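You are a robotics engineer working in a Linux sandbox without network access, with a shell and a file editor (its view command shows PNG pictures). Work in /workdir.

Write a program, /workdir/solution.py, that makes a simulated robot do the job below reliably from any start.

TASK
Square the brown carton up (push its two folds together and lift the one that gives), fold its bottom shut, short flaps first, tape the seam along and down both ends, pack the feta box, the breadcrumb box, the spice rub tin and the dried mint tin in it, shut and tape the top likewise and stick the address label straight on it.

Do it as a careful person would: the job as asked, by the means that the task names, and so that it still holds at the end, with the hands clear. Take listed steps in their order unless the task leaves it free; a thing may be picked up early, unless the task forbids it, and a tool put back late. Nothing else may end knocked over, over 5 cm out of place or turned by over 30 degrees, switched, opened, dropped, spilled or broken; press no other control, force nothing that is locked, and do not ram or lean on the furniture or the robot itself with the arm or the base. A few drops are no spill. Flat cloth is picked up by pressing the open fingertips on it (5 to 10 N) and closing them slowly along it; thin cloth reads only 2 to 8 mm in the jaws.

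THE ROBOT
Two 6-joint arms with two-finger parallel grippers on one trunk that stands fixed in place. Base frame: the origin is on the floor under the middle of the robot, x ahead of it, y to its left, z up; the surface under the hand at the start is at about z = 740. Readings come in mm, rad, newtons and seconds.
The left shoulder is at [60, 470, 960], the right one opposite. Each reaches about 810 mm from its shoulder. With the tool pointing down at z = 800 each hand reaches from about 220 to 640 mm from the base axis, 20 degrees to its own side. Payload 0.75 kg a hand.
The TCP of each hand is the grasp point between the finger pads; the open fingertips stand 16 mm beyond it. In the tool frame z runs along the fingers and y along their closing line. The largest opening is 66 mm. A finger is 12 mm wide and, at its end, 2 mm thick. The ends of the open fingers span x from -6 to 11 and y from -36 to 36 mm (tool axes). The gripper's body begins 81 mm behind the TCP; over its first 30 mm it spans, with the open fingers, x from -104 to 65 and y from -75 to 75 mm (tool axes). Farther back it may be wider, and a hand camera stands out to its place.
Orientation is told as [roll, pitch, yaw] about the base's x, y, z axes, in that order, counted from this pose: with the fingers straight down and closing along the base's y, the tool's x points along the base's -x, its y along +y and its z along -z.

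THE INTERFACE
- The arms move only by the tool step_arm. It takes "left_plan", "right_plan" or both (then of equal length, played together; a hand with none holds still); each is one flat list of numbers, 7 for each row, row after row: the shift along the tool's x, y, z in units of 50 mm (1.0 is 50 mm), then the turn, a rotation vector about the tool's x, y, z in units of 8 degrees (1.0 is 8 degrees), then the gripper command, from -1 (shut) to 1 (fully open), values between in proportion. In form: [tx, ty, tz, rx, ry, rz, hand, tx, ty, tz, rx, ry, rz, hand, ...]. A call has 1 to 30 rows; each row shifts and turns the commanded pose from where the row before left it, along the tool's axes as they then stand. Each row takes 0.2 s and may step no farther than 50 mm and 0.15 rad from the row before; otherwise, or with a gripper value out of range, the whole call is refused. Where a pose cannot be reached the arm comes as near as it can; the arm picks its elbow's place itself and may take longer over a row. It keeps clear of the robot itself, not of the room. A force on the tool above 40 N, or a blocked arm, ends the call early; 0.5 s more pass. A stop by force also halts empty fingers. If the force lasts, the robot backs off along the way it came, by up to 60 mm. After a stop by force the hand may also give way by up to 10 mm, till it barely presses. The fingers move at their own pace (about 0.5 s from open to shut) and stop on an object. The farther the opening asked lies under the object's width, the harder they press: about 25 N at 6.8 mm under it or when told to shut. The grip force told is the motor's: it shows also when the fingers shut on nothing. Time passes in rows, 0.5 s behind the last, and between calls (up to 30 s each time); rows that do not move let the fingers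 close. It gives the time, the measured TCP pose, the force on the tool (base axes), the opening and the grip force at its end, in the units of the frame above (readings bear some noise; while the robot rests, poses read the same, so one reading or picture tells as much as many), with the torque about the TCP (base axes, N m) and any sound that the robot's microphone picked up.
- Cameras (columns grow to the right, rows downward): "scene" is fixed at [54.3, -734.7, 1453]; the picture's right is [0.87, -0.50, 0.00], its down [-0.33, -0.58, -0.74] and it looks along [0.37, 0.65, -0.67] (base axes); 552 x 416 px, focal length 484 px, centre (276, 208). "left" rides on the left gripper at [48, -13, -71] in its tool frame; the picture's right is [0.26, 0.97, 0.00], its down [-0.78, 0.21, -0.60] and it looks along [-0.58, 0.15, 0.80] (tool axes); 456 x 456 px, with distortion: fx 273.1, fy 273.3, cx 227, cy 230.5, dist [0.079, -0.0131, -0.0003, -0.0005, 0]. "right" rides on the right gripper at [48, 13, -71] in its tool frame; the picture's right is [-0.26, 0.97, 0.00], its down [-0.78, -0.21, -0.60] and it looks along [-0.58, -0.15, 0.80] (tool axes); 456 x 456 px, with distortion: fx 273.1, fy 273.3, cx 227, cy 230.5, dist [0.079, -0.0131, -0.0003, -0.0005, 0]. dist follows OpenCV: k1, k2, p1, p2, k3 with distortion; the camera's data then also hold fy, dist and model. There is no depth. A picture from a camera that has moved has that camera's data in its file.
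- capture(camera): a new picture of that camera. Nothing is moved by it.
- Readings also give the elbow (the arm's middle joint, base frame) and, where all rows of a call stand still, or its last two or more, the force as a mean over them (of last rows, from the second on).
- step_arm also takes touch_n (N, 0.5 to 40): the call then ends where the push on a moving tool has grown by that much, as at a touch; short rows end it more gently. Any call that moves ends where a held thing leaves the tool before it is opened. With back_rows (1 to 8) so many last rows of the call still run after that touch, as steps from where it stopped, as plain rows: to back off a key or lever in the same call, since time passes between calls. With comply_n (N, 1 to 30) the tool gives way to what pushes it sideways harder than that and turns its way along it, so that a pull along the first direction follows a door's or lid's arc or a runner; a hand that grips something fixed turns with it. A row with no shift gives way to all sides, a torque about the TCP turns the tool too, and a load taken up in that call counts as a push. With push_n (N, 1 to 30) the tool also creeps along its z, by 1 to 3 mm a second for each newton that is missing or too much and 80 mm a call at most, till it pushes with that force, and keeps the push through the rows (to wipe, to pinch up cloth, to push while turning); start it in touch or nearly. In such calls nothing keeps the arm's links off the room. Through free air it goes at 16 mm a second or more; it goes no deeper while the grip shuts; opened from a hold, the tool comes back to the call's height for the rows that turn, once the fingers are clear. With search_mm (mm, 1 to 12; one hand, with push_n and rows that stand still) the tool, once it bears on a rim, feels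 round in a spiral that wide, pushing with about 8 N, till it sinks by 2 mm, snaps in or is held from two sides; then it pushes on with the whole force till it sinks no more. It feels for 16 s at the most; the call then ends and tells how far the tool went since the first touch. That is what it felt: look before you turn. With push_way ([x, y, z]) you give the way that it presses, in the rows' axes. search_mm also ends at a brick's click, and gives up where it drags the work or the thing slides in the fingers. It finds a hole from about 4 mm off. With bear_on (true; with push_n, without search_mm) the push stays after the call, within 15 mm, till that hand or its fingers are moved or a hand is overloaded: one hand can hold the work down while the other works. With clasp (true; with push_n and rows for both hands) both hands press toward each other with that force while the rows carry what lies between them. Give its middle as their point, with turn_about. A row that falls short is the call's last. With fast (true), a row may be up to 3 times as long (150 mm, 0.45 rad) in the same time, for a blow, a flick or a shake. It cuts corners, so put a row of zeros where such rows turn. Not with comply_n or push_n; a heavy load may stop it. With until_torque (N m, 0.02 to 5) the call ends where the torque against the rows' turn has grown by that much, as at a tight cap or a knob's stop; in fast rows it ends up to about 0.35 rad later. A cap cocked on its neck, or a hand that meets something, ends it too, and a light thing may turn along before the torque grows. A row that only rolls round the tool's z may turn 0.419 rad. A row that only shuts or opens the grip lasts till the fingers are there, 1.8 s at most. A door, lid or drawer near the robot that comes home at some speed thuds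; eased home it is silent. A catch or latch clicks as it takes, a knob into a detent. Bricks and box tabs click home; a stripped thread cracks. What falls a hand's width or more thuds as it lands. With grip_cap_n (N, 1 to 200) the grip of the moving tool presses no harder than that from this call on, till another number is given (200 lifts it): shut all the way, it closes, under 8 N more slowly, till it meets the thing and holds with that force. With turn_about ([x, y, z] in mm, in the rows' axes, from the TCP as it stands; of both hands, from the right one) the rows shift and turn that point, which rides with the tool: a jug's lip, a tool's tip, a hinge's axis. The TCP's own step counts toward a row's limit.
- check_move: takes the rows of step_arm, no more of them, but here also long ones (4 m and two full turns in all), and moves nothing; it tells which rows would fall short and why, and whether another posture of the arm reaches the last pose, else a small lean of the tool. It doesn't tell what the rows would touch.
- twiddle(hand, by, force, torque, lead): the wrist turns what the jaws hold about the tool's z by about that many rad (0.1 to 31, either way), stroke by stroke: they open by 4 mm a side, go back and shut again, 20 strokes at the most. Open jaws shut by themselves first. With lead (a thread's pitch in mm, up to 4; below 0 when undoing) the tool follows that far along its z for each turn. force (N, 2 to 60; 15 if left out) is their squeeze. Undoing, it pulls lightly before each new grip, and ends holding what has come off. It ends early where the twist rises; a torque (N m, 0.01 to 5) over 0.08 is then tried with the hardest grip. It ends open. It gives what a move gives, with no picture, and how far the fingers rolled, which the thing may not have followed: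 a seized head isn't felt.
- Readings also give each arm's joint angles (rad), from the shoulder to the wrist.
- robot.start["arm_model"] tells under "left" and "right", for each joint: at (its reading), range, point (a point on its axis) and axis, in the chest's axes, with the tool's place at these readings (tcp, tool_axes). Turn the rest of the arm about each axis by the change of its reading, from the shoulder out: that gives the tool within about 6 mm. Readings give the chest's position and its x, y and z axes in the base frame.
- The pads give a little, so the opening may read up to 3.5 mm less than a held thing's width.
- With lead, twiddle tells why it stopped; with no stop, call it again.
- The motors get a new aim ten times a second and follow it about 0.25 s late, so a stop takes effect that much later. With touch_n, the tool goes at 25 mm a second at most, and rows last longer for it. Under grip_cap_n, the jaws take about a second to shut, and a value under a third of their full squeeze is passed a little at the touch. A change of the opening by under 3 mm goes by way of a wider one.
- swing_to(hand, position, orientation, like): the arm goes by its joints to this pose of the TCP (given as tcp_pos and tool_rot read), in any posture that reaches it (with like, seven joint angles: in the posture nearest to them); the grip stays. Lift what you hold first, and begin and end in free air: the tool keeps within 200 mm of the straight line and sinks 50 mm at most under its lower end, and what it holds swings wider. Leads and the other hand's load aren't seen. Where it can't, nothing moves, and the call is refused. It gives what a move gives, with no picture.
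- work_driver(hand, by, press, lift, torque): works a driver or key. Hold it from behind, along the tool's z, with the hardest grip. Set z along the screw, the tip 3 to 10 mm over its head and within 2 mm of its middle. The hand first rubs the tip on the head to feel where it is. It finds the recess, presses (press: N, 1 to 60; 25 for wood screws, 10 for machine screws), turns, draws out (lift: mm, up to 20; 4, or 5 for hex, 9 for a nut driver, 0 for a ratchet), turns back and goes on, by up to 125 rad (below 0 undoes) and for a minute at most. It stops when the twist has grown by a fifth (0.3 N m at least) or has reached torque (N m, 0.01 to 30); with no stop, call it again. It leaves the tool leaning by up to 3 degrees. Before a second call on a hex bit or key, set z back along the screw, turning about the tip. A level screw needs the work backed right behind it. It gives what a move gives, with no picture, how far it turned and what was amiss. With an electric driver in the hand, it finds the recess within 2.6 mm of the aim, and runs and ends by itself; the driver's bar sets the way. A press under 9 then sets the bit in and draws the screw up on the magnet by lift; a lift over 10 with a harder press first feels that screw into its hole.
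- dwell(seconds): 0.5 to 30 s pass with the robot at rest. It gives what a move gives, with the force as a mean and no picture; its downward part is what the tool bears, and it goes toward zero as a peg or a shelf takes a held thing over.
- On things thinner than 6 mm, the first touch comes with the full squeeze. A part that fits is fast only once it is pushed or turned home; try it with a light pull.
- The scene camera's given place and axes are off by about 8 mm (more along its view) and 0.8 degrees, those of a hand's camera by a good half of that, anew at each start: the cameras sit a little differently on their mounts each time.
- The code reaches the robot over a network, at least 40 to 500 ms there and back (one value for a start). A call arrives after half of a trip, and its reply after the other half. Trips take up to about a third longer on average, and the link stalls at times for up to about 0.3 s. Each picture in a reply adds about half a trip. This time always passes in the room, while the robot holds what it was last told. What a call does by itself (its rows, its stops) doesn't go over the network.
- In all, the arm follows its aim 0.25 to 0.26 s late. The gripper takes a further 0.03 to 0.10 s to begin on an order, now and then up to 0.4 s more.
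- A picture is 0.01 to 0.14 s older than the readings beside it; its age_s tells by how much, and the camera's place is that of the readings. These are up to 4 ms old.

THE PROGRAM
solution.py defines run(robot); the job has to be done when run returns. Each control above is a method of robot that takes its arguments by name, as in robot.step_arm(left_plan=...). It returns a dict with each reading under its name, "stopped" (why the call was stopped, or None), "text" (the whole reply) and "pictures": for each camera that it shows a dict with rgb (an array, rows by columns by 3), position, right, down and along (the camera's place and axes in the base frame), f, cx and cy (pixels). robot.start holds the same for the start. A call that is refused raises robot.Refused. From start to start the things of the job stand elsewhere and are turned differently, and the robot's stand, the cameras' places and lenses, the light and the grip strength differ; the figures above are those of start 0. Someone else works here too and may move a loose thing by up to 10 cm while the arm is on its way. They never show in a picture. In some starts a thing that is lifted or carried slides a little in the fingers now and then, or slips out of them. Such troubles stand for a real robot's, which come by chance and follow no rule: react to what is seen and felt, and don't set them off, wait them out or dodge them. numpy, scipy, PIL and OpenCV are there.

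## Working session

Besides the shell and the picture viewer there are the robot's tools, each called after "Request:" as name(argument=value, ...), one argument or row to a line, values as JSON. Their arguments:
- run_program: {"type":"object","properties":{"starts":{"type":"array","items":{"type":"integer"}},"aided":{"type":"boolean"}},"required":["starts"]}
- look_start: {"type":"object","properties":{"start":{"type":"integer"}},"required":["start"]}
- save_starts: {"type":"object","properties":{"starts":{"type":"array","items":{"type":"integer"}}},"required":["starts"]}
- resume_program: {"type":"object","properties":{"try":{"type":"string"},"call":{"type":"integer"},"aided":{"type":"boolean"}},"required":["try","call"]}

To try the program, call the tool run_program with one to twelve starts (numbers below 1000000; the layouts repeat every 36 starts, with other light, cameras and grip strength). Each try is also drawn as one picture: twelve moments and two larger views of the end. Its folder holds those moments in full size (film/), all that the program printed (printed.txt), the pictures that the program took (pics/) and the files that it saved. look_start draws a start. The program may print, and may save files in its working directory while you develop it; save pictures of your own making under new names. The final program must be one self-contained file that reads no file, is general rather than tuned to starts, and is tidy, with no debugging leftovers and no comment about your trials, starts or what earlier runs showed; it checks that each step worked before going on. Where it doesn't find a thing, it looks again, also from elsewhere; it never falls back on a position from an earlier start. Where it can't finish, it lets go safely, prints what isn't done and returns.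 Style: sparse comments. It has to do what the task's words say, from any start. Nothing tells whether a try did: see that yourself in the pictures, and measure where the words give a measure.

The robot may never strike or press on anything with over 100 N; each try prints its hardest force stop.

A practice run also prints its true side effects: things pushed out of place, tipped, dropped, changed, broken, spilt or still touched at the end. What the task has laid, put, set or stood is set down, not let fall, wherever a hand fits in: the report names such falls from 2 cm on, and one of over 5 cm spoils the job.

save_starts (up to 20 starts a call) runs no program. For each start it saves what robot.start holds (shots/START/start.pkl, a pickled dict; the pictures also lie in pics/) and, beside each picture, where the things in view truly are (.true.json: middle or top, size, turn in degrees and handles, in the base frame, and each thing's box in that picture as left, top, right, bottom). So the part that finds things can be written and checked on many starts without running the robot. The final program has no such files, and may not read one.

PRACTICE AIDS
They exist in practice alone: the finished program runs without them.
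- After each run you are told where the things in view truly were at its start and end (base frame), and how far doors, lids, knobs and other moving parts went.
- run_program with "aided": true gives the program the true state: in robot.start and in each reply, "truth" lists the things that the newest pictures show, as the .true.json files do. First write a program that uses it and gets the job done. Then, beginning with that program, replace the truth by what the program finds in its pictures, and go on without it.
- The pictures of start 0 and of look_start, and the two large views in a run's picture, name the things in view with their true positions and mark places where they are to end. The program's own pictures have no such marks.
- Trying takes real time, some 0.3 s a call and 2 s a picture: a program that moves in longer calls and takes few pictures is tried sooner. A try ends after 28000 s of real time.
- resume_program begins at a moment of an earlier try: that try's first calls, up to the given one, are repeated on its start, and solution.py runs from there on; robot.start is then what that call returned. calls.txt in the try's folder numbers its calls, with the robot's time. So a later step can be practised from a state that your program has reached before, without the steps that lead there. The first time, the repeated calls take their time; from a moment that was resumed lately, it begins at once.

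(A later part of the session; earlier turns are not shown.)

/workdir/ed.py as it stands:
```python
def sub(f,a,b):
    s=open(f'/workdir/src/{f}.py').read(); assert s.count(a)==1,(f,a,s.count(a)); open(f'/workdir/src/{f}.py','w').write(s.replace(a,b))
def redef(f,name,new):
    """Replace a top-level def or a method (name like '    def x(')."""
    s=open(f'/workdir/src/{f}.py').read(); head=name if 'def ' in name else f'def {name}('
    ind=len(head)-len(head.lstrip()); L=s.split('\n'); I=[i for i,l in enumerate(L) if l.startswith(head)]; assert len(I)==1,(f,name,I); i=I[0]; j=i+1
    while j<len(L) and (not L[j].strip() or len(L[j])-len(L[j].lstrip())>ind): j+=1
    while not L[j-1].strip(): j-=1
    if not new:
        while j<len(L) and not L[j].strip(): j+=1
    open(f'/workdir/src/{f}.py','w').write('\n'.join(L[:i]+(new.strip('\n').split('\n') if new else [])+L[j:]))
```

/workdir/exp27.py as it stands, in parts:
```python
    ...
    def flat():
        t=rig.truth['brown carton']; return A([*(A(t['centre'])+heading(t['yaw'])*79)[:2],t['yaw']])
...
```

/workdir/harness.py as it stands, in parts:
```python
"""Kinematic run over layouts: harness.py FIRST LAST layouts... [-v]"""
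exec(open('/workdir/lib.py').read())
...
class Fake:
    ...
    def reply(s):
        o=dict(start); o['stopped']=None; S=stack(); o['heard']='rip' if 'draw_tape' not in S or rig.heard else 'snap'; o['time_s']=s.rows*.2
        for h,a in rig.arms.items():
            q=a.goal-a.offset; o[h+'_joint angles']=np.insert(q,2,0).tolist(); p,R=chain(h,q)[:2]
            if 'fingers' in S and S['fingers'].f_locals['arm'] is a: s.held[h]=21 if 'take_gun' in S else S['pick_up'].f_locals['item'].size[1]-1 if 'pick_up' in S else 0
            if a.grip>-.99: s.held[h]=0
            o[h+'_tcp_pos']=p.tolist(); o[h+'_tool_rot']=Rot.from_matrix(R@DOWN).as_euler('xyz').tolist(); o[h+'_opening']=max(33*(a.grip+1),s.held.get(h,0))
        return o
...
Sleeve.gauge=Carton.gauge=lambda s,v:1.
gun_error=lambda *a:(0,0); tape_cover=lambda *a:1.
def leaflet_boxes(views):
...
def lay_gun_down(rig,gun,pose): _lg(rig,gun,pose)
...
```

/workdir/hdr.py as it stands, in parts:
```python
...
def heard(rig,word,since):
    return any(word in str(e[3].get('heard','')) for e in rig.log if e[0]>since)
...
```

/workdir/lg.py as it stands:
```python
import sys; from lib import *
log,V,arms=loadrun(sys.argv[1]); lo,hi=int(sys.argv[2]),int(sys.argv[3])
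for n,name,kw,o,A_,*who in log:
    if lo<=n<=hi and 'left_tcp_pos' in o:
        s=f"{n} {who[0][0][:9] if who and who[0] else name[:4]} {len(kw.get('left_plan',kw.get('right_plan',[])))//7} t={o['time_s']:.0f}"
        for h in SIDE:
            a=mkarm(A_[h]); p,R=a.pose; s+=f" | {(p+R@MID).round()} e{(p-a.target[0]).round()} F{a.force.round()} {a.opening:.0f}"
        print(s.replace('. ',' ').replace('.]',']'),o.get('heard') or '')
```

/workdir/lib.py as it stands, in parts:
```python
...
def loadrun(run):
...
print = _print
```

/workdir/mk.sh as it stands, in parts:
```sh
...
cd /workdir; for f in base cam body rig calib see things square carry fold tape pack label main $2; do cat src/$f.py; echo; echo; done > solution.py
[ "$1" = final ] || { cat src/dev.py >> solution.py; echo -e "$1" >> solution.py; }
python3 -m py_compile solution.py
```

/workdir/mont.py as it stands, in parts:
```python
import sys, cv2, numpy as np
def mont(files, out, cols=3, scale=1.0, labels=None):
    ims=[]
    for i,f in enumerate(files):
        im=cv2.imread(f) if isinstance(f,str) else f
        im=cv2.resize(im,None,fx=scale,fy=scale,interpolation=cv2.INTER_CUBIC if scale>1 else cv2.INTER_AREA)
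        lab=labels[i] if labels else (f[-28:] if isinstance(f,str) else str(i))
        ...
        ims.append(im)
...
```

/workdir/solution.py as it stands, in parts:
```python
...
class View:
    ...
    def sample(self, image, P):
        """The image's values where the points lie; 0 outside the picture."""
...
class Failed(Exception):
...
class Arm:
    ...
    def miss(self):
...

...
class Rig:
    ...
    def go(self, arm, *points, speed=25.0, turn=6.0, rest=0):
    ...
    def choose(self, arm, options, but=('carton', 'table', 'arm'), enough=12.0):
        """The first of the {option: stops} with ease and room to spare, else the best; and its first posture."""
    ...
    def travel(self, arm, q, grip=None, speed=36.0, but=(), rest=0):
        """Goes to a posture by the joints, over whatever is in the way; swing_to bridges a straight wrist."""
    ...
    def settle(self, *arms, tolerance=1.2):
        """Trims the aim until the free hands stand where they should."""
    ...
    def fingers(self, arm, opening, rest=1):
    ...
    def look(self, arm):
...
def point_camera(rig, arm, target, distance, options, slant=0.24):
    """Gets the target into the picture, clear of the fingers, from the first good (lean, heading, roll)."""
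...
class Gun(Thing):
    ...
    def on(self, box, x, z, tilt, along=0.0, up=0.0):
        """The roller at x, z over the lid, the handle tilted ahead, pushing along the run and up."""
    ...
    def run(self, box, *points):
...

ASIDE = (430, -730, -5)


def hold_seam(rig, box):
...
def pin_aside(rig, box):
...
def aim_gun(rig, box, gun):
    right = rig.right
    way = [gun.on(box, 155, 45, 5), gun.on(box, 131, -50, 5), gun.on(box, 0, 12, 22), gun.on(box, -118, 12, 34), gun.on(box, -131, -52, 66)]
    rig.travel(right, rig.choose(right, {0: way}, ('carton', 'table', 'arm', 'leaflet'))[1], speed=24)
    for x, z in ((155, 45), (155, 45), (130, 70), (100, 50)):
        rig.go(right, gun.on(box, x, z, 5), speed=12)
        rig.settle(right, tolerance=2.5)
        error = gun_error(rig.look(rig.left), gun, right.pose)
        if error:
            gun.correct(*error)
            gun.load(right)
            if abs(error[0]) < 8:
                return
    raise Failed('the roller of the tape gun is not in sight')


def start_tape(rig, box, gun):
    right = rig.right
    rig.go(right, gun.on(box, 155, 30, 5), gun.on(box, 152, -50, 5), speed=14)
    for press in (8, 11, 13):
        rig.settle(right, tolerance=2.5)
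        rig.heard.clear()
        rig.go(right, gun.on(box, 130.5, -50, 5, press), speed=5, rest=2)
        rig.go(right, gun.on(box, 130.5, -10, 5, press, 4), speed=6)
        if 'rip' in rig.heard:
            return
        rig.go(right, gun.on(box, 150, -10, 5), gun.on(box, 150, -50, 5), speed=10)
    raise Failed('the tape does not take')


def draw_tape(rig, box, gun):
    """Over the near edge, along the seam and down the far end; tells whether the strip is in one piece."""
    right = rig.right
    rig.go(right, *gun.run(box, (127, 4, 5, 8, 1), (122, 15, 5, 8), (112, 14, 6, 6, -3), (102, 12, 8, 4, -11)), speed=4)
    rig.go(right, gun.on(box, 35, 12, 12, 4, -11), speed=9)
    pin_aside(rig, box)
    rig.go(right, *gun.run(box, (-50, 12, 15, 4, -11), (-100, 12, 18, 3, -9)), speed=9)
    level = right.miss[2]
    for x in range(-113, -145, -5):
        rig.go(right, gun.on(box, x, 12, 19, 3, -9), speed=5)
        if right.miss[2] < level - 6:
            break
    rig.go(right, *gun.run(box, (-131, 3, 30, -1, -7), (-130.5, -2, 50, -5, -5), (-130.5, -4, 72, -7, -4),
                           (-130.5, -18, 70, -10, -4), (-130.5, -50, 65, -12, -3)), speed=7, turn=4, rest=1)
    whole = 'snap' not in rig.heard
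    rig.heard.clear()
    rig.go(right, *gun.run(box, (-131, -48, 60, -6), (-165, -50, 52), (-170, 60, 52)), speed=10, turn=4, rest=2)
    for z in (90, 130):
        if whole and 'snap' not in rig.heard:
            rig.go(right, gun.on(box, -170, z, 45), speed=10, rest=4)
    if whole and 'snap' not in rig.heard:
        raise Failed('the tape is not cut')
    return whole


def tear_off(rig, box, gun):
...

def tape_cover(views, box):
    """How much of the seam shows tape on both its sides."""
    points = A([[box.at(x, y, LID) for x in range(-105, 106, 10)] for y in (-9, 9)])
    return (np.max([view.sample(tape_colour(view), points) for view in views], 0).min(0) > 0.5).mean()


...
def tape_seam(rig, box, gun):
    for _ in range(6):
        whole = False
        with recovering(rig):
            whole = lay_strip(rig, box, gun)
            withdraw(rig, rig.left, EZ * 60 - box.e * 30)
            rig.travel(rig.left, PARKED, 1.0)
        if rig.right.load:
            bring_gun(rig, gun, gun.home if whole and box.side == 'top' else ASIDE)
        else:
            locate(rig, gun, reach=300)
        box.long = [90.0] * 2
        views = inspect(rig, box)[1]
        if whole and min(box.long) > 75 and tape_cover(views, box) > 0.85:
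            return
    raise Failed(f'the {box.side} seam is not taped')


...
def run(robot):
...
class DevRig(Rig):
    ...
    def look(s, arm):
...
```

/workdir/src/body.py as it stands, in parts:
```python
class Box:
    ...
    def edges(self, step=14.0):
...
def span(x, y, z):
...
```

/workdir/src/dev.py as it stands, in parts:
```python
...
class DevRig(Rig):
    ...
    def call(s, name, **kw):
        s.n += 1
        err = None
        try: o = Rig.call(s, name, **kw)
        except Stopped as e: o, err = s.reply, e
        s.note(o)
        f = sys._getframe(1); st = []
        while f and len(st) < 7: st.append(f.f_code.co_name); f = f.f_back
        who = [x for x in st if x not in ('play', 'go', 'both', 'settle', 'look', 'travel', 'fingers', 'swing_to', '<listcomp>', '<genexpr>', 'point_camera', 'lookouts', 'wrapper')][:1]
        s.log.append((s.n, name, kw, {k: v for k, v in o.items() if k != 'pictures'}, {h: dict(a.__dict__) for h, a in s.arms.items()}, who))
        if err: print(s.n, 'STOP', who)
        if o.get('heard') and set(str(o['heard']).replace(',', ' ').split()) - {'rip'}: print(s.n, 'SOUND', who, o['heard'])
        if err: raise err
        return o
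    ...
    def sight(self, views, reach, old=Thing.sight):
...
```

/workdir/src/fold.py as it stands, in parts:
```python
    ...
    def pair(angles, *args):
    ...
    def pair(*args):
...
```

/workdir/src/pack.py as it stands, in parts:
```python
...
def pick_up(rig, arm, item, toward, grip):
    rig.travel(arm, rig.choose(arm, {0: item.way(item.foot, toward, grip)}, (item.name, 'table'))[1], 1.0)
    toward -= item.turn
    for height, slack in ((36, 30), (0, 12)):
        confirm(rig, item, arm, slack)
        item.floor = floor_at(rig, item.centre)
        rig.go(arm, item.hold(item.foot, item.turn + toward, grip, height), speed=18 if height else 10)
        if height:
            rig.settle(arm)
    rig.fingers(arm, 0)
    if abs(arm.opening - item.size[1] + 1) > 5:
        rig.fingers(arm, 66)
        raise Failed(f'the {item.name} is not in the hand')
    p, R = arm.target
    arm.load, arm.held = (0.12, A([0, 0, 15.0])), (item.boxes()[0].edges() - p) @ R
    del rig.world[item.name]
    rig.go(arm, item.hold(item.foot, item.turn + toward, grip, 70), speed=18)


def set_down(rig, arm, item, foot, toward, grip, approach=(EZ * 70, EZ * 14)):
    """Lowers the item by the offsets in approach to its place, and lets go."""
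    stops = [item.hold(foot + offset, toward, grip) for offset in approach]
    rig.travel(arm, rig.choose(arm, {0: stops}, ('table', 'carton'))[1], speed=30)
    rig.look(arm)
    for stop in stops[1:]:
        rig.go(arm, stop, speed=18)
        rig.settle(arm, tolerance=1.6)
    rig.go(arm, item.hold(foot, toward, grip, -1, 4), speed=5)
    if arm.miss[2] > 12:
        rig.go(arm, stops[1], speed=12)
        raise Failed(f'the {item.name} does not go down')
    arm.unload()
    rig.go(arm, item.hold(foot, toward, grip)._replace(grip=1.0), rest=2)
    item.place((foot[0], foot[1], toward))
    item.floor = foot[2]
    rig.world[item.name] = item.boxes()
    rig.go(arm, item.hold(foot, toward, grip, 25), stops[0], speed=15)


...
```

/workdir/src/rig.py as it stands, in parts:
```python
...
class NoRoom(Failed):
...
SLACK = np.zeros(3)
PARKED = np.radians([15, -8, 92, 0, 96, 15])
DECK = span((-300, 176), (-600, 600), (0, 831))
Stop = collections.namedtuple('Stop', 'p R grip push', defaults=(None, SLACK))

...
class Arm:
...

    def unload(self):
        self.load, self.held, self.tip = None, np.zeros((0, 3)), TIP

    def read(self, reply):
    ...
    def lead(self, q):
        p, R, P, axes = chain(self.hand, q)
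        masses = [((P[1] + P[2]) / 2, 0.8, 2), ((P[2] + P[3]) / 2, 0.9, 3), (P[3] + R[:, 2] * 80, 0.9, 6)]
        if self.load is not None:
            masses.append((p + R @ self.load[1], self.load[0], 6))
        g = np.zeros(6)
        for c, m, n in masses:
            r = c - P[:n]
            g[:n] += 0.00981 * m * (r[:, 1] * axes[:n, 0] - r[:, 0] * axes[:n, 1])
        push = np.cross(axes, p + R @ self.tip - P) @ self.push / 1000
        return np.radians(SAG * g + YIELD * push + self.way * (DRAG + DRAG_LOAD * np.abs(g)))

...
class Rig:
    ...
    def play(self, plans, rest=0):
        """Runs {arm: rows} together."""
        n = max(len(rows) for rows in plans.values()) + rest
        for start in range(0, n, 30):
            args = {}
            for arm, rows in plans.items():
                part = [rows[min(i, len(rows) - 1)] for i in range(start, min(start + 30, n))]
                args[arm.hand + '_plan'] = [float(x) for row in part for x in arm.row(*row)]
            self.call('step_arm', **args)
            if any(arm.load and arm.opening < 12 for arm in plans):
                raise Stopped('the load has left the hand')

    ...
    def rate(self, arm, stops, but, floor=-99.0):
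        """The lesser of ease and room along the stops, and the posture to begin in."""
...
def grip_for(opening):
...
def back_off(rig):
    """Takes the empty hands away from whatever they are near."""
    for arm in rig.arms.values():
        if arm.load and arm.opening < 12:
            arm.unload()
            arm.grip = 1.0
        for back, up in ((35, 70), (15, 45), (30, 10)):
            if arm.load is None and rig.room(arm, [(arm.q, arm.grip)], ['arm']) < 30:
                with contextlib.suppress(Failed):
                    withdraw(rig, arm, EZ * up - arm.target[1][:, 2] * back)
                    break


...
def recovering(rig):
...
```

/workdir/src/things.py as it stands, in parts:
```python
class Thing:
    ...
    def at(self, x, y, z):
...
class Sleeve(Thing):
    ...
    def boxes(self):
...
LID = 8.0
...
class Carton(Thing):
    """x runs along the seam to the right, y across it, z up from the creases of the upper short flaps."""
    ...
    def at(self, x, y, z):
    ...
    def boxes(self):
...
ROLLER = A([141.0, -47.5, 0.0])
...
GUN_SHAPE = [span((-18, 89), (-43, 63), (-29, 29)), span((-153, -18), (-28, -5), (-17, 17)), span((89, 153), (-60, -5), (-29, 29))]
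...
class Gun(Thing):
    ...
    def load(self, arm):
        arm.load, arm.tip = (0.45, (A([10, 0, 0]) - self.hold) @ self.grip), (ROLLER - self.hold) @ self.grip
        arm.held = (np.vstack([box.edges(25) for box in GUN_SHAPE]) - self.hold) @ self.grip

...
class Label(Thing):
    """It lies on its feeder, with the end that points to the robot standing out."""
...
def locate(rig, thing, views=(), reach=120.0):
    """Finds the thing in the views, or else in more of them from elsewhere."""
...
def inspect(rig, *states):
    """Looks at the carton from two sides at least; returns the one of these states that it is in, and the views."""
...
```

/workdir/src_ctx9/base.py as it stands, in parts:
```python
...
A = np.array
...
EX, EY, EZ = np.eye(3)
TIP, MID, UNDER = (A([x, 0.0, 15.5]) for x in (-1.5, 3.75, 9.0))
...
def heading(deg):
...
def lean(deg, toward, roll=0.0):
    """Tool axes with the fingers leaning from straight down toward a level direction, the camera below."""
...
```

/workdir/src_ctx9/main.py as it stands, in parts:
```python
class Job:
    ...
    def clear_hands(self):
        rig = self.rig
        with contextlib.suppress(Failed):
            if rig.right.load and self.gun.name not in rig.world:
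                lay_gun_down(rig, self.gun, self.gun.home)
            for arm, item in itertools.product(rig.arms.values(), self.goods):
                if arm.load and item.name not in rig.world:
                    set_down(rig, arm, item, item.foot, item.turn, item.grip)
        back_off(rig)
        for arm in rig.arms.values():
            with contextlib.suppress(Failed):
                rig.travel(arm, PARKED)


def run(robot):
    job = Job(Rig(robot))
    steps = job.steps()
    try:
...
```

View /workdir/v/a.png

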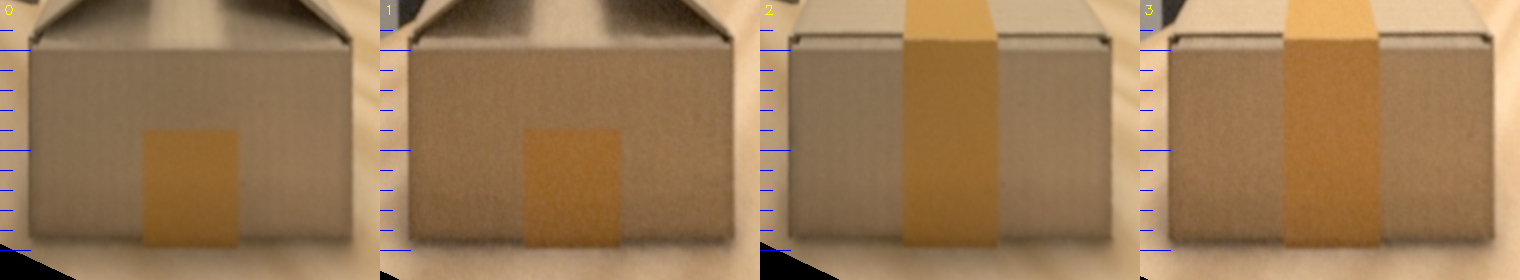

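```bash
cd /workdir; python3 - <<'E'
from lib import *
log,V,arms=loadrun('064'); box=Carton((392,-217.5,-52.5),'top',90,90)
for v in V:
    if v.n>552:
        T=v.truth; f=lambda n:((A(T[n]['centre'])-box.at(0,0,LID))@box.axes).round(1) if n in T else None
        print(v.n,'label',f('address label'),T.get('address label',{}).get('yaw'),T.get('address label',{}).get('size'),'flap',f('brown carton back top flap'))
E
python3 lg.py 064 573 590
```

```text
553 label [-105.4  331.7  -33.5] -95.0 [76.0, 114.0, 0.0] flap [  0.1 -41.7  -5.5]
556 label [-105.4  331.7  -33.5] -95.0 [76.0, 114.0, 0.0] flap [  0.1 -41.7  -5.5]
558 label [-105.4  331.7  -33.5] -95.0 [76.0, 114.0, 0.0] flap [  0.1 -41.7  -5.5]
563 label [-105.4  331.7  -33.5] -95.0 [76.0, 114.0, 0.0] flap [  0.1 -41.7  -5.5]
569 label [-121.2  311.1   65.5] -95.0 [76.0, 114.0, 0.0] flap [  0.1 -41.7  -5.5]
574 label [  8.  -36.4  47.5] -142.0 [76.0, 114.0, 0.0] flap [  0.1 -41.7  -5.5]
576 label [ -1.  -38.3   4.5] -143.0 [76.0, 114.0, 0.0] flap [  0.1 -41.7  -5.5]
580 label [ -1.8 -37.7   2.5] -143.0 [76.0, 114.0, 0.0] flap [ -0.7 -41.1  -5.5]
582 label [ -1.8 -37.7   2.5] -143.0 [76.0, 114.0, 0.0] flap [ -0.7 -41.1  -5.5]
585 label [ -3.2 -37.9  -2.5] -143.0 [76.0, 114.0, 0.0] flap [ -1.4 -40.5  -5.5]
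592 label [  8.  -36.4  -2.5] -141.0 [76.0, 114.0, 0.0] flap [ 10.  -40.4  -5.5]
593 label [  8.  -36.4  -2.5] -141.0 [76.0, 114.0, 0.0] flap [ 10.  -40.4  -5.5]
594 label [  8.  -36.4  -2.5] -141.0 [76.0, 114.0, 0.0] flap [ 10.  -40.4  -5.5]
595 label [  8.  -36.4  -2.5] -141.0 [76.0, 114.0, 0.0] flap [ 10.  -40.4  -5.5]
573 lay_label 1 t=1096 | [ 342 -220  918] e[ 0  0 -1] F[-2 12  3] 0 | [ 362 -387 1078] e[1 1 0] F[3 0 0] 66 
575 lay_label 16 t=1100 | [ 332 -208  855] e[-0 -0  1] F[ 2 -2  3] 0 | [ 362 -387 1078] e[1 1 0] F[3 1 1] 66 
577 lay_label 20 t=1105 | [ 331 -207  853] e[-1  1 -2] F[ 2 -3  1] 0 | [ 381 -266  890] e[ 3  1 -0] F[2 0 3] 40 
578 lay_label 1 t=1106 | [ 330 -208  853] e[-2  0 -2] F[ 1 -2  2] 0 | [ 377 -268  887] e[-0 -1 -3] F[ 8  3 -0] 40 
579 lay_label 1 t=1107 | [ 330 -208  853] e[-2  0 -2] F[ 1 -2  2] 0 | [ 376 -267  890] e[-2  0 -1] F[ 0 -1 -5] 40 
581 lay_label 23 t=1112 | [ 330 -207  851] e[-2  0 -3] F[0 0 3] 0 | [ 352 -237  846] e[-1 -1 -4] F[ 1 -2  9] 39 
583 lay_label 3 t=1113 | [ 331 -205  856] e[-0  1 -0] F[  4 -12  -6] 10 | [ 352 -237  846] e[-1 -1 -4] F[-2 -2 10] 40 
584 lay_label 17 t=1117 | [ 276 -136  894] e[-1 -0  0] F[  3 -10  -5] 10 | [ 352 -237  846] e[-1 -1 -4] F[-1 -2 10] 40 
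586 lay_label 30 t=1124 | [ 373  389 1071] e[ 0  0 -2] F[ 0  1 -5] 10 | [ 352 -237  846] e[-1 -1 -4] F[-1 -2 10] 40 
587 lay_label 1 t=1125 | [ 362  390 1081] e[ 1  2 -0] F[ 4 -1 -1] 10 | [ 352 -237  846] e[-1 -1 -4] F[-1 -1 10] 40 
588 lay_label 30 t=1131 | [ 362  389 1083] e[-0  1  1] F[ 4 -1 -0] 10 | [ 353 -235  862] e[ 0  0 -3] F[-8 -3  0] 0 
589 lay_label 13 t=1135 | [ 361  389 1083] e[-0  1  2] F[ 3 -2  0] 10 | [ 386 -275  910] e[ 2  0 -1] F[-2 -1 -5] 0 
590 inspect 14 t=1138 | [ 361  390 1083] e[-0  2  2] F[ 4 -1  0] 10 | [ 279 -285 1146] e[ 2 -1 -3] F[ 1  1 -6] 66 
```

```bash
cd /workdir; python3 - <<'E'
from ed import *
sub('tape','ASIDE = (430, -730, -5)','''ASIDE = (430, -730, -5)
# How far the roller goes down the near end and the far one; the top's strip stops short of the bottom's.
TAPE_ENDS = {'bottom': (-50, -46), 'top': (-45, -37)}''')
redef('tape','start_tape','''def start_tape(rig, box, gun):
    right, low = rig.right, TAPE_ENDS[box.side][0]
    rig.go(right, *gun.run(box, (155, 30, 5), (152, low, 5)), speed=14)
    for press in (8, 11, 13):
        rig.settle(right, tolerance=2.5)
        rig.heard.clear()
        rig.go(right, gun.on(box, 130.5, low, 5, press), speed=5, rest=2)
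        rig.go(right, gun.on(box, 130.5, -10, 5, press, 4), speed=6)
        if 'rip' in rig.heard:
            return
        rig.go(right, *gun.run(box, (150, -10, 5), (150, low, 5)), speed=10)
    raise Failed('the tape does not take')
''')
redef('tape','draw_tape','''def draw_tape(rig, box, gun):
    """Over the near edge, along the seam and down the far end; tells whether the strip is in one piece."""
    right, low = rig.right, TAPE_ENDS[box.side][1]
    rig.heard.clear()
    rig.go(right, *gun.run(box, (127, 4, 5, 8, 1), (122, 15, 5, 8), (112, 14, 6, 6, -3), (102, 12, 8, 4, -11)), speed=4)
    rig.go(right, gun.on(box, 35, 12, 12, 4, -11), speed=9)
    pin_aside(rig, box)
    rig.go(right, *gun.run(box, (-50, 12, 15, 4, -11), (-100, 12, 18, 3, -9)), speed=9)
    level = right.miss[2]
    for x in range(-113, -145, -5):
        rig.go(right, gun.on(box, x, 12, 19, 3, -9), speed=5)
        if right.miss[2] < level - 6:
            break
    rig.go(right, *gun.run(box, (-131, 3, 30, -1, -7), (-130.5, -2, 50, -5, -5), (-130.5, -4, 72, -7, -4),
                           (-130.5, -18, 70, -10, -4), (-130.5, -28, 68, -12, -3)), speed=7, turn=4)
    whole = 'snap' not in rig.heard
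    rig.go(right, gun.on(box, -130.5, low, 66, -12, -3), speed=7, rest=1)
    rig.go(right, *gun.run(box, (-131, low + 2, 60, -6), (-165, low, 52), (-170, 60, 52)), speed=10, turn=4, rest=2)
    for z in (90, 130):
        if rig.heard[-1:] != ['snap']:
            rig.go(right, gun.on(box, -170, z, 45), speed=10, rest=4)
    if 'snap' not in rig.heard:
        raise Failed('the tape is not cut')
    return whole
''')
redef('tape','tape_cover','''def view_ends(rig, box):
    for arm, side in ((rig.left, -1), (rig.right, 1)):
        options = [(k, box.turn + 90 + 90 * side + h, 0) for k in (40, 48, 32, 56) for h in (0, -20, 20, -40, 40)]
        point_camera(rig, arm, box.at(side * 119, 0, -20), 270, options)
        yield rig.look(arm)


def shows_tape(views, box):
    """Whether the middle is yellower than the card beside it, all along the seam and down both ends."""
    def share(path, views):
        points = A([[box.at(x, y, z) for y in (-10, 10, -42, 42)] for x, z in path])
        colours = A([view.sample(cv2.blur(view.rgb, (3, 3)).astype(float), points) + 5 for view in views])
        warmth = np.log(colours[..., 0] / colours[..., 2])
        return ((warmth[..., :2].min(-1) - warmth[..., 2:].max(-1)).max(0) > 0.22).mean()

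    ends = [share([(side * 118.5, z) for z in range(-4, -36, -5)], [view]) for side, view in zip((-1, 1), views)]
    return min(share([(x, LID) for x in range(-105, 106, 10)], views), *ends) > 0.85
''')
sub('tape','''        if whole and min(box.long) > 75 and tape_cover(views, box) > 0.85:''','''        if whole and shows_tape([*view_ends(rig, box), *views], box):''')
sub('tape','gun.on(box, -131, -52, 66)]','gun.on(box, -131, -48, 66)]')
E
cat > src/label.py <<'E'
def take_label(rig, label, hold):
    """Pinches the end that stands out of the feeder and peels the label off."""
    left = rig.left
    way = label_way(label, hold)
    rig.travel(left, rig.choose(left, {0: way}, (label.name, 'arm'))[1], way[0].grip)
    for stop, speed in zip(way[1:3], (15, 8)):
        rig.go(left, stop, speed=speed)
        rig.settle(left)
    rig.fingers(left, 0)
    rig.go(left, *way[3:], speed=6)
E
git status 2>/dev/null | head -1; ls src_ctx9/label.py; grep -n "def take_label" -A55 solution.py | head -70 > /tmp/oldlabel.txt; wc -l /tmp/oldlabel.txt
```

```text
src_ctx9/label.py
56 /tmp/oldlabel.txt
```

```bash
cd /workdir; cat > src/label.py <<'E'
def peeling_way(label, skew, tilt, roll):
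    R = lean(tilt, heading(label.turn + skew), roll)
    points = (-30, 25, 32), (-15, -2, 32), (16, -2, 32), (14, 15, 0), (10, 45, 0), (10, 80, 0), (0, 120, 0)
    return [at(label.at(x - 57, 0, label.height + z), R, grip_for(opening), tip=MID) for x, z, opening in points]


def laying_way(box, skew, roll, tilt, off):
    """The far end of the label goes down first; the last three stops let go of it."""
    R = lean(tilt, heading(box.turn + skew), roll)
    arc = [(57 - math.sqrt(97 ** 2 - z * z), z, 0) for z in (52, 40, 28, 16, 6)]
    points = (-24, 110, 0), (-24, 70, 0), *arc, (-41, 8, 10), (-75, 10, 10), (-130, 45, 10)
    return [at(box.at(x, off, LID + z), R, grip_for(opening), tip=MID) for x, z, opening in points]


def label_plan(rig, box, label):
    """How the left hand peels the label off, and how it then lays it on one long flap, beside the seam."""
    best = -6.0, None
    for skew, tilt, roll in itertools.product((0, -8, -16, -24, 8, -32), (72, 64), (90, -90)):
        limit = min(10, rig.rate(rig.left, peeling_way(label, skew, tilt, roll), (label.name, 'arm'))[0])
        for laying in itertools.product([skew], [roll], (72, 66), (-36, 36)):
            score = min(limit, rig.rate(rig.left, laying_way(box, *laying), ('carton', 'arm'))[0]) if limit > best[0] else limit
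            best = max(best, (score, ((skew, tilt, roll), laying)), key=lambda pair: pair[0])
    if not best[1]:
        raise NoRoom('the label is out of reach')
    return best[1]


def take_label(rig, label, peeling):
    """Pinches the end that stands out of the feeder."""
    left, way = rig.left, peeling_way(label, *peeling)
    rig.travel(left, rig.choose(left, {0: way}, (label.name, 'arm'))[1], way[0].grip)
    for stop, speed in zip(way[1:3], (15, 8)):
        rig.go(left, stop, speed=speed)
        rig.settle(left)
    rig.fingers(left, 0)
    left.take(label, 0.0, SLACK, span((-40, 40), (-55, 55), (15, 100)).edges(25))
    rig.go(left, *way[3:], speed=6)


def lay_label(rig, box, laying):
    """The right hand holds the label down while the left lets go, then wipes it flat."""
    left, right, way = rig.left, rig.right, laying_way(box, *laying)

    def press(*points):
        R = lean(18, -box.e)
        return [at(box.at(x, laying[-1], LID + z), R, grip_for(opening), -EZ * 9 * (z == 0), UNDER) for x, z, opening in points]

    rig.travel(left, rig.choose(left, {0: way})[1], speed=24)
    for stops, speed in ((way[1:2], 12), (way[2:-3], 5)):
        rig.go(left, *stops, speed=speed)
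        rig.settle(left, tolerance=1.5)
    left.unload()
    rig.travel(right, rig.choose(right, {0: press((40, 40, 40), (40, 0, 40), (-48, 0, 40))})[1], grip_for(40))
    rig.settle(right, tolerance=2.0)
    rig.go(right, *press((10, 20, 40), (10, 0, 40), (48, 0, 40), (48, 12, 40), (0, 12, 40), (0, 0, 40)), speed=8)
    rig.go(left, way[-3], rest=2)
    rig.go(left, *way[-2:], speed=6)
    rig.travel(left, PARKED, but=['carton'])
    rig.go(right, *press((-52, 0, 40), (-52, 15, 40), (0, 15, 0), (0, 0, 0), (-52, 0, 0), (-52, 15, 0),
                         (0, 15, 0), (0, 0, 0), (50, 0, 0), (50, 60, 0)), speed=10)


def stick_label(rig, box, label):
    for _ in range(3):
        with recovering(rig):
            if not rig.left.load:
                rig.travel(rig.right, PARKED)
                locate(rig, label)
                peeling, laying = label_plan(rig, box, label)
                take_label(rig, label, peeling)
            locate(rig, box)
            lay_label(rig, box, laying)
        if not rig.left.load:
            views = inspect(rig, box)[1]
            stuck = Label(box.pose, box.height + LID)
            if stuck.sight(views, 90):
                if abs(stuck.turn - box.turn) > 8:
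                    raise Failed('the label is not straight')
                return
    raise Failed('the label is not on the carton')
E
python3 - <<'E'
from ed import *
sub('rig','''Stop = collections.namedtuple(''','''Load = collections.namedtuple('Load', 'thing mass centre')
Stop = collections.namedtuple(''')
sub('rig','''    def unload(self):
        self.load, self.held, self.tip = None, np.zeros((0, 3)), TIP
''','''    def take(self, thing, mass, centre, points, tip=TIP):
        """Notes what the hand holds, in the tool's axes; tip is the point that it pushes with."""
        self.load, self.held, self.tip = Load(thing, mass, centre), points, tip

    def unload(self):
        self.load, self.held, self.tip = None, np.zeros((0, 3)), TIP

    @property
    def lost(self):
        return bool(self.load and self.load.mass and self.opening < 12)
''')
sub('rig','''        if self.load is not None:
            masses.append((p + R @ self.load[1], self.load[0], 6))''','''        if self.load:
            masses.append((p + R @ self.load.centre, self.load.mass, 6))''')
sub('rig','if any(arm.load and arm.opening < 12 for arm in plans):','if any(arm.lost for arm in plans):')
sub('rig','        if arm.load and arm.opening < 12:\n            arm.unload()','        if arm.lost:\n            arm.unload()')
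sub('things','''        arm.load, arm.tip = (0.45, (A([10, 0, 0]) - self.hold) @ self.grip), (ROLLER - self.hold) @ self.grip
        arm.held = (np.vstack([box.edges(25) for box in GUN_SHAPE]) - self.hold) @ self.grip''','''        points = np.vstack([box.edges(25) for box in GUN_SHAPE])
        arm.take(self, 0.45, *[(p - self.hold) @ self.grip for p in (10 * EX, points, ROLLER)])''')
sub('pack','arm.load, arm.held = (0.12, A([0, 0, 15.0])), (item.boxes()[0].edges() - p) @ R','arm.take(item, 0.12, 15 * EZ, (item.boxes()[0].edges() - p) @ R)')
sub('pack','''speed=30)
    rig.look(arm)
''','''speed=30)
''')
redef_src=open('src/main.py').read()
a=redef_src.index('        with contextlib.suppress(Failed):\n            if rig.right.load'); b=redef_src.index('        back_off(rig)')
open('src/main.py','w').write(redef_src[:a]+'''        for arm in rig.arms.values():
            thing = arm.load and arm.load.thing
            with contextlib.suppress(Failed):
                if thing is self.gun is not None:
                    lay_gun_down(rig, thing, thing.home)
                elif thing in self.goods:
                    set_down(rig, arm, thing, thing.foot, thing.turn, thing.grip)
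'''+redef_src[b:])
sub('main','if thing is self.gun is not None:','if isinstance(thing, Gun):')
sub('main','elif thing in self.goods:','elif isinstance(thing, Item):')
s=open('src/dev.py').read().replace('{h: dict(a.__dict__) for h, a in s.arms.items()}','{h: dict(a.__dict__, load=a.load and tuple(a.load[1:])) for h, a in s.arms.items()}'); open('src/dev.py','w').write(s)
s=open('harness.py').read().replace('tape_cover=lambda *a:1.','shows_tape=lambda *a:True').replace("o['heard']='rip' if 'draw_tape' not in S or rig.heard else 'snap'","o['heard']='snap' if 'draw_tape' in S and rig.right.push@rig.right.push==0 else 'rip'"); open('harness.py','w').write(s)
E
./mk.sh 'LAST=10'; python3 - <<'E'
from lib import *
log,V,arms=loadrun('064'); box=Carton((385,-217.5,-52.5),'top',90,90); v={x.n:x for x in V}
print(shows_tape([v[550],v[552],v[547],v[548]],box),shows_tape([v[550],v[552]],box),shows_tape([v[483],v[552],v[547],v[548]],box))
E
./hall.sh 8 10 2 3 14 18 26 29; cut -c1-220 hall.txt | sed 's/ t=[0-9]* p=[0-9]* cpu=[0-9]*//; s/pin_aside:l:lim=-1//; s/set_down:r=2//; s/([0-9,-]*)\/[0-9]*>\[[^]]*\]([0-9,-]*)//' | grep "=\|FAIL" | tr '\n' ';'
```

```text
True True False
2 ok t=1036 p=65 cpu=12 pin_aside:l:lim=-1
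3 ok t=1056 p=67 cpu=11 pin_aside:l:lim=-1
14 ok t=1032 p=65 cpu=10 pin_aside:l:lim=-1
18 ok t=1039 p=65 cpu=12 pin_aside:l:lim=-1 take_label:hands=1
26 ok t=1040 p=65 cpu=11 pin_aside:l:lim=-1
29 ok t=1026 p=65 cpu=12 pin_aside:l:lim=-4
2 ok drag2[-78 -48   4]   lay_label:l=1 ;8 ok drag2[-9  2 16]   set_down:r=2 ;9 ok drag2[ 1 -3 12]  set_down:r=4 ;10 ok drag2[ 24 -14   0]  set_down:r=-1 ;11 ok drag1[-23 -87   0] drag2[-50  -5 -60]  set_down:r=4 open_sleeve:l:board=2 ;14 ok drag2[ -6 -43   0]  set_down:r=-1 lay_label:l=2 ;15 ok drag2[-87 -23   0] drag2[-4 -2 15]  set_down:r=4 open_sleeve:l:board=2 ;18 ok drag1[-17  63   0]  set_down:r=4 take_label:l=-1  take_label:hands=-3 lay_label:hands=1;26 ok drag1[-17  63   0]   set_down:r=2 lay_label:l=1 ;28 ok drag2[-28 -22   0]   set_down:r=2 ;29 ok drag1[-87 -23   0] drag1[-17  10   0]  clasp_and_turn:r=4 set_down:r=4 set_down:r=4 pin_aside:l:lim=-4;30 ok drag2[-42 -45   0]  set_down:r=-1 ;34 ok drag2[-21 -76   0]   open_sleeve:l:board=3 ;35 ok drag2[ -7 -40   3]  open_sleeve:l:board=3 ;
```

```bash
cd /workdir; ls; wc -l src/*.py; cat mk.sh
```

```text
__pycache__
ba.py
calib0.py
calib1.py
calib2.py
calib3.py
chk004.py
chk2.py
chk_col.py
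chk_edges.py
chkcal.py
d1.py
d2.py
d3.py
dbg_lay.py
dry.py
ed.py
exp1.py
exp10.py
exp11.py
exp12.py
exp13.py
exp14.py
exp15.py
exp16.py
exp17.py
exp18.py
exp19.py
exp2.py
exp20.py
exp21.py
exp22.py
exp23.py
exp24.py
exp25.py
exp26.py
exp27.py
exp3.py
exp4.py
exp5.py
exp6.py
exp7.py
exp8.py
exp9.py
feas.py
feas2.py
gunm.py
hall.sh
hall.txt
harness.py
hdr.py
hull.py
lay.py
lay0.pkl
layouts_seen.pkl
lg.py
lib.py
mk.sh
mkck.py
mklay.py
mont.py
notes.txt
nt.sh
overlay.py
pickviews.py
pics
plans.py
plot.py
probe_src.py
runs
servo1.py
servo2.py
servo3.py
servo4.py
shots
sol_061.py
solution.py
src
src_ctx7
src_ctx9
start0
t_conf.py
t_deck.py
t_flap.py
t_g.py
t_gun.py
t_probe.py
t_survey.py
tp.py
tp2.py
v
   120 src/base.py
    51 src/body.py
   158 src/calib.py
    39 src/cam.py
    74 src/carry.py
    93 src/dev.py
    30 src/exp63.py
   176 src/fold.py
    80 src/label.py
    61 src/main.py
   133 src/pack.py
   385 src/rig.py
   186 src/see.py
   174 src/square.py
   227 src/tape.py
   303 src/things.py
  2290 total
#!/bin/bash
cd /workdir; for f in base cam body rig calib see things square carry fold tape pack label main $2; do cat src/$f.py; echo; echo; done > solution.py
[ "$1" = final ] || { cat src/dev.py >> solution.py; echo -e "$1" >> solution.py; }
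python3 -m py_compile solution.py
```

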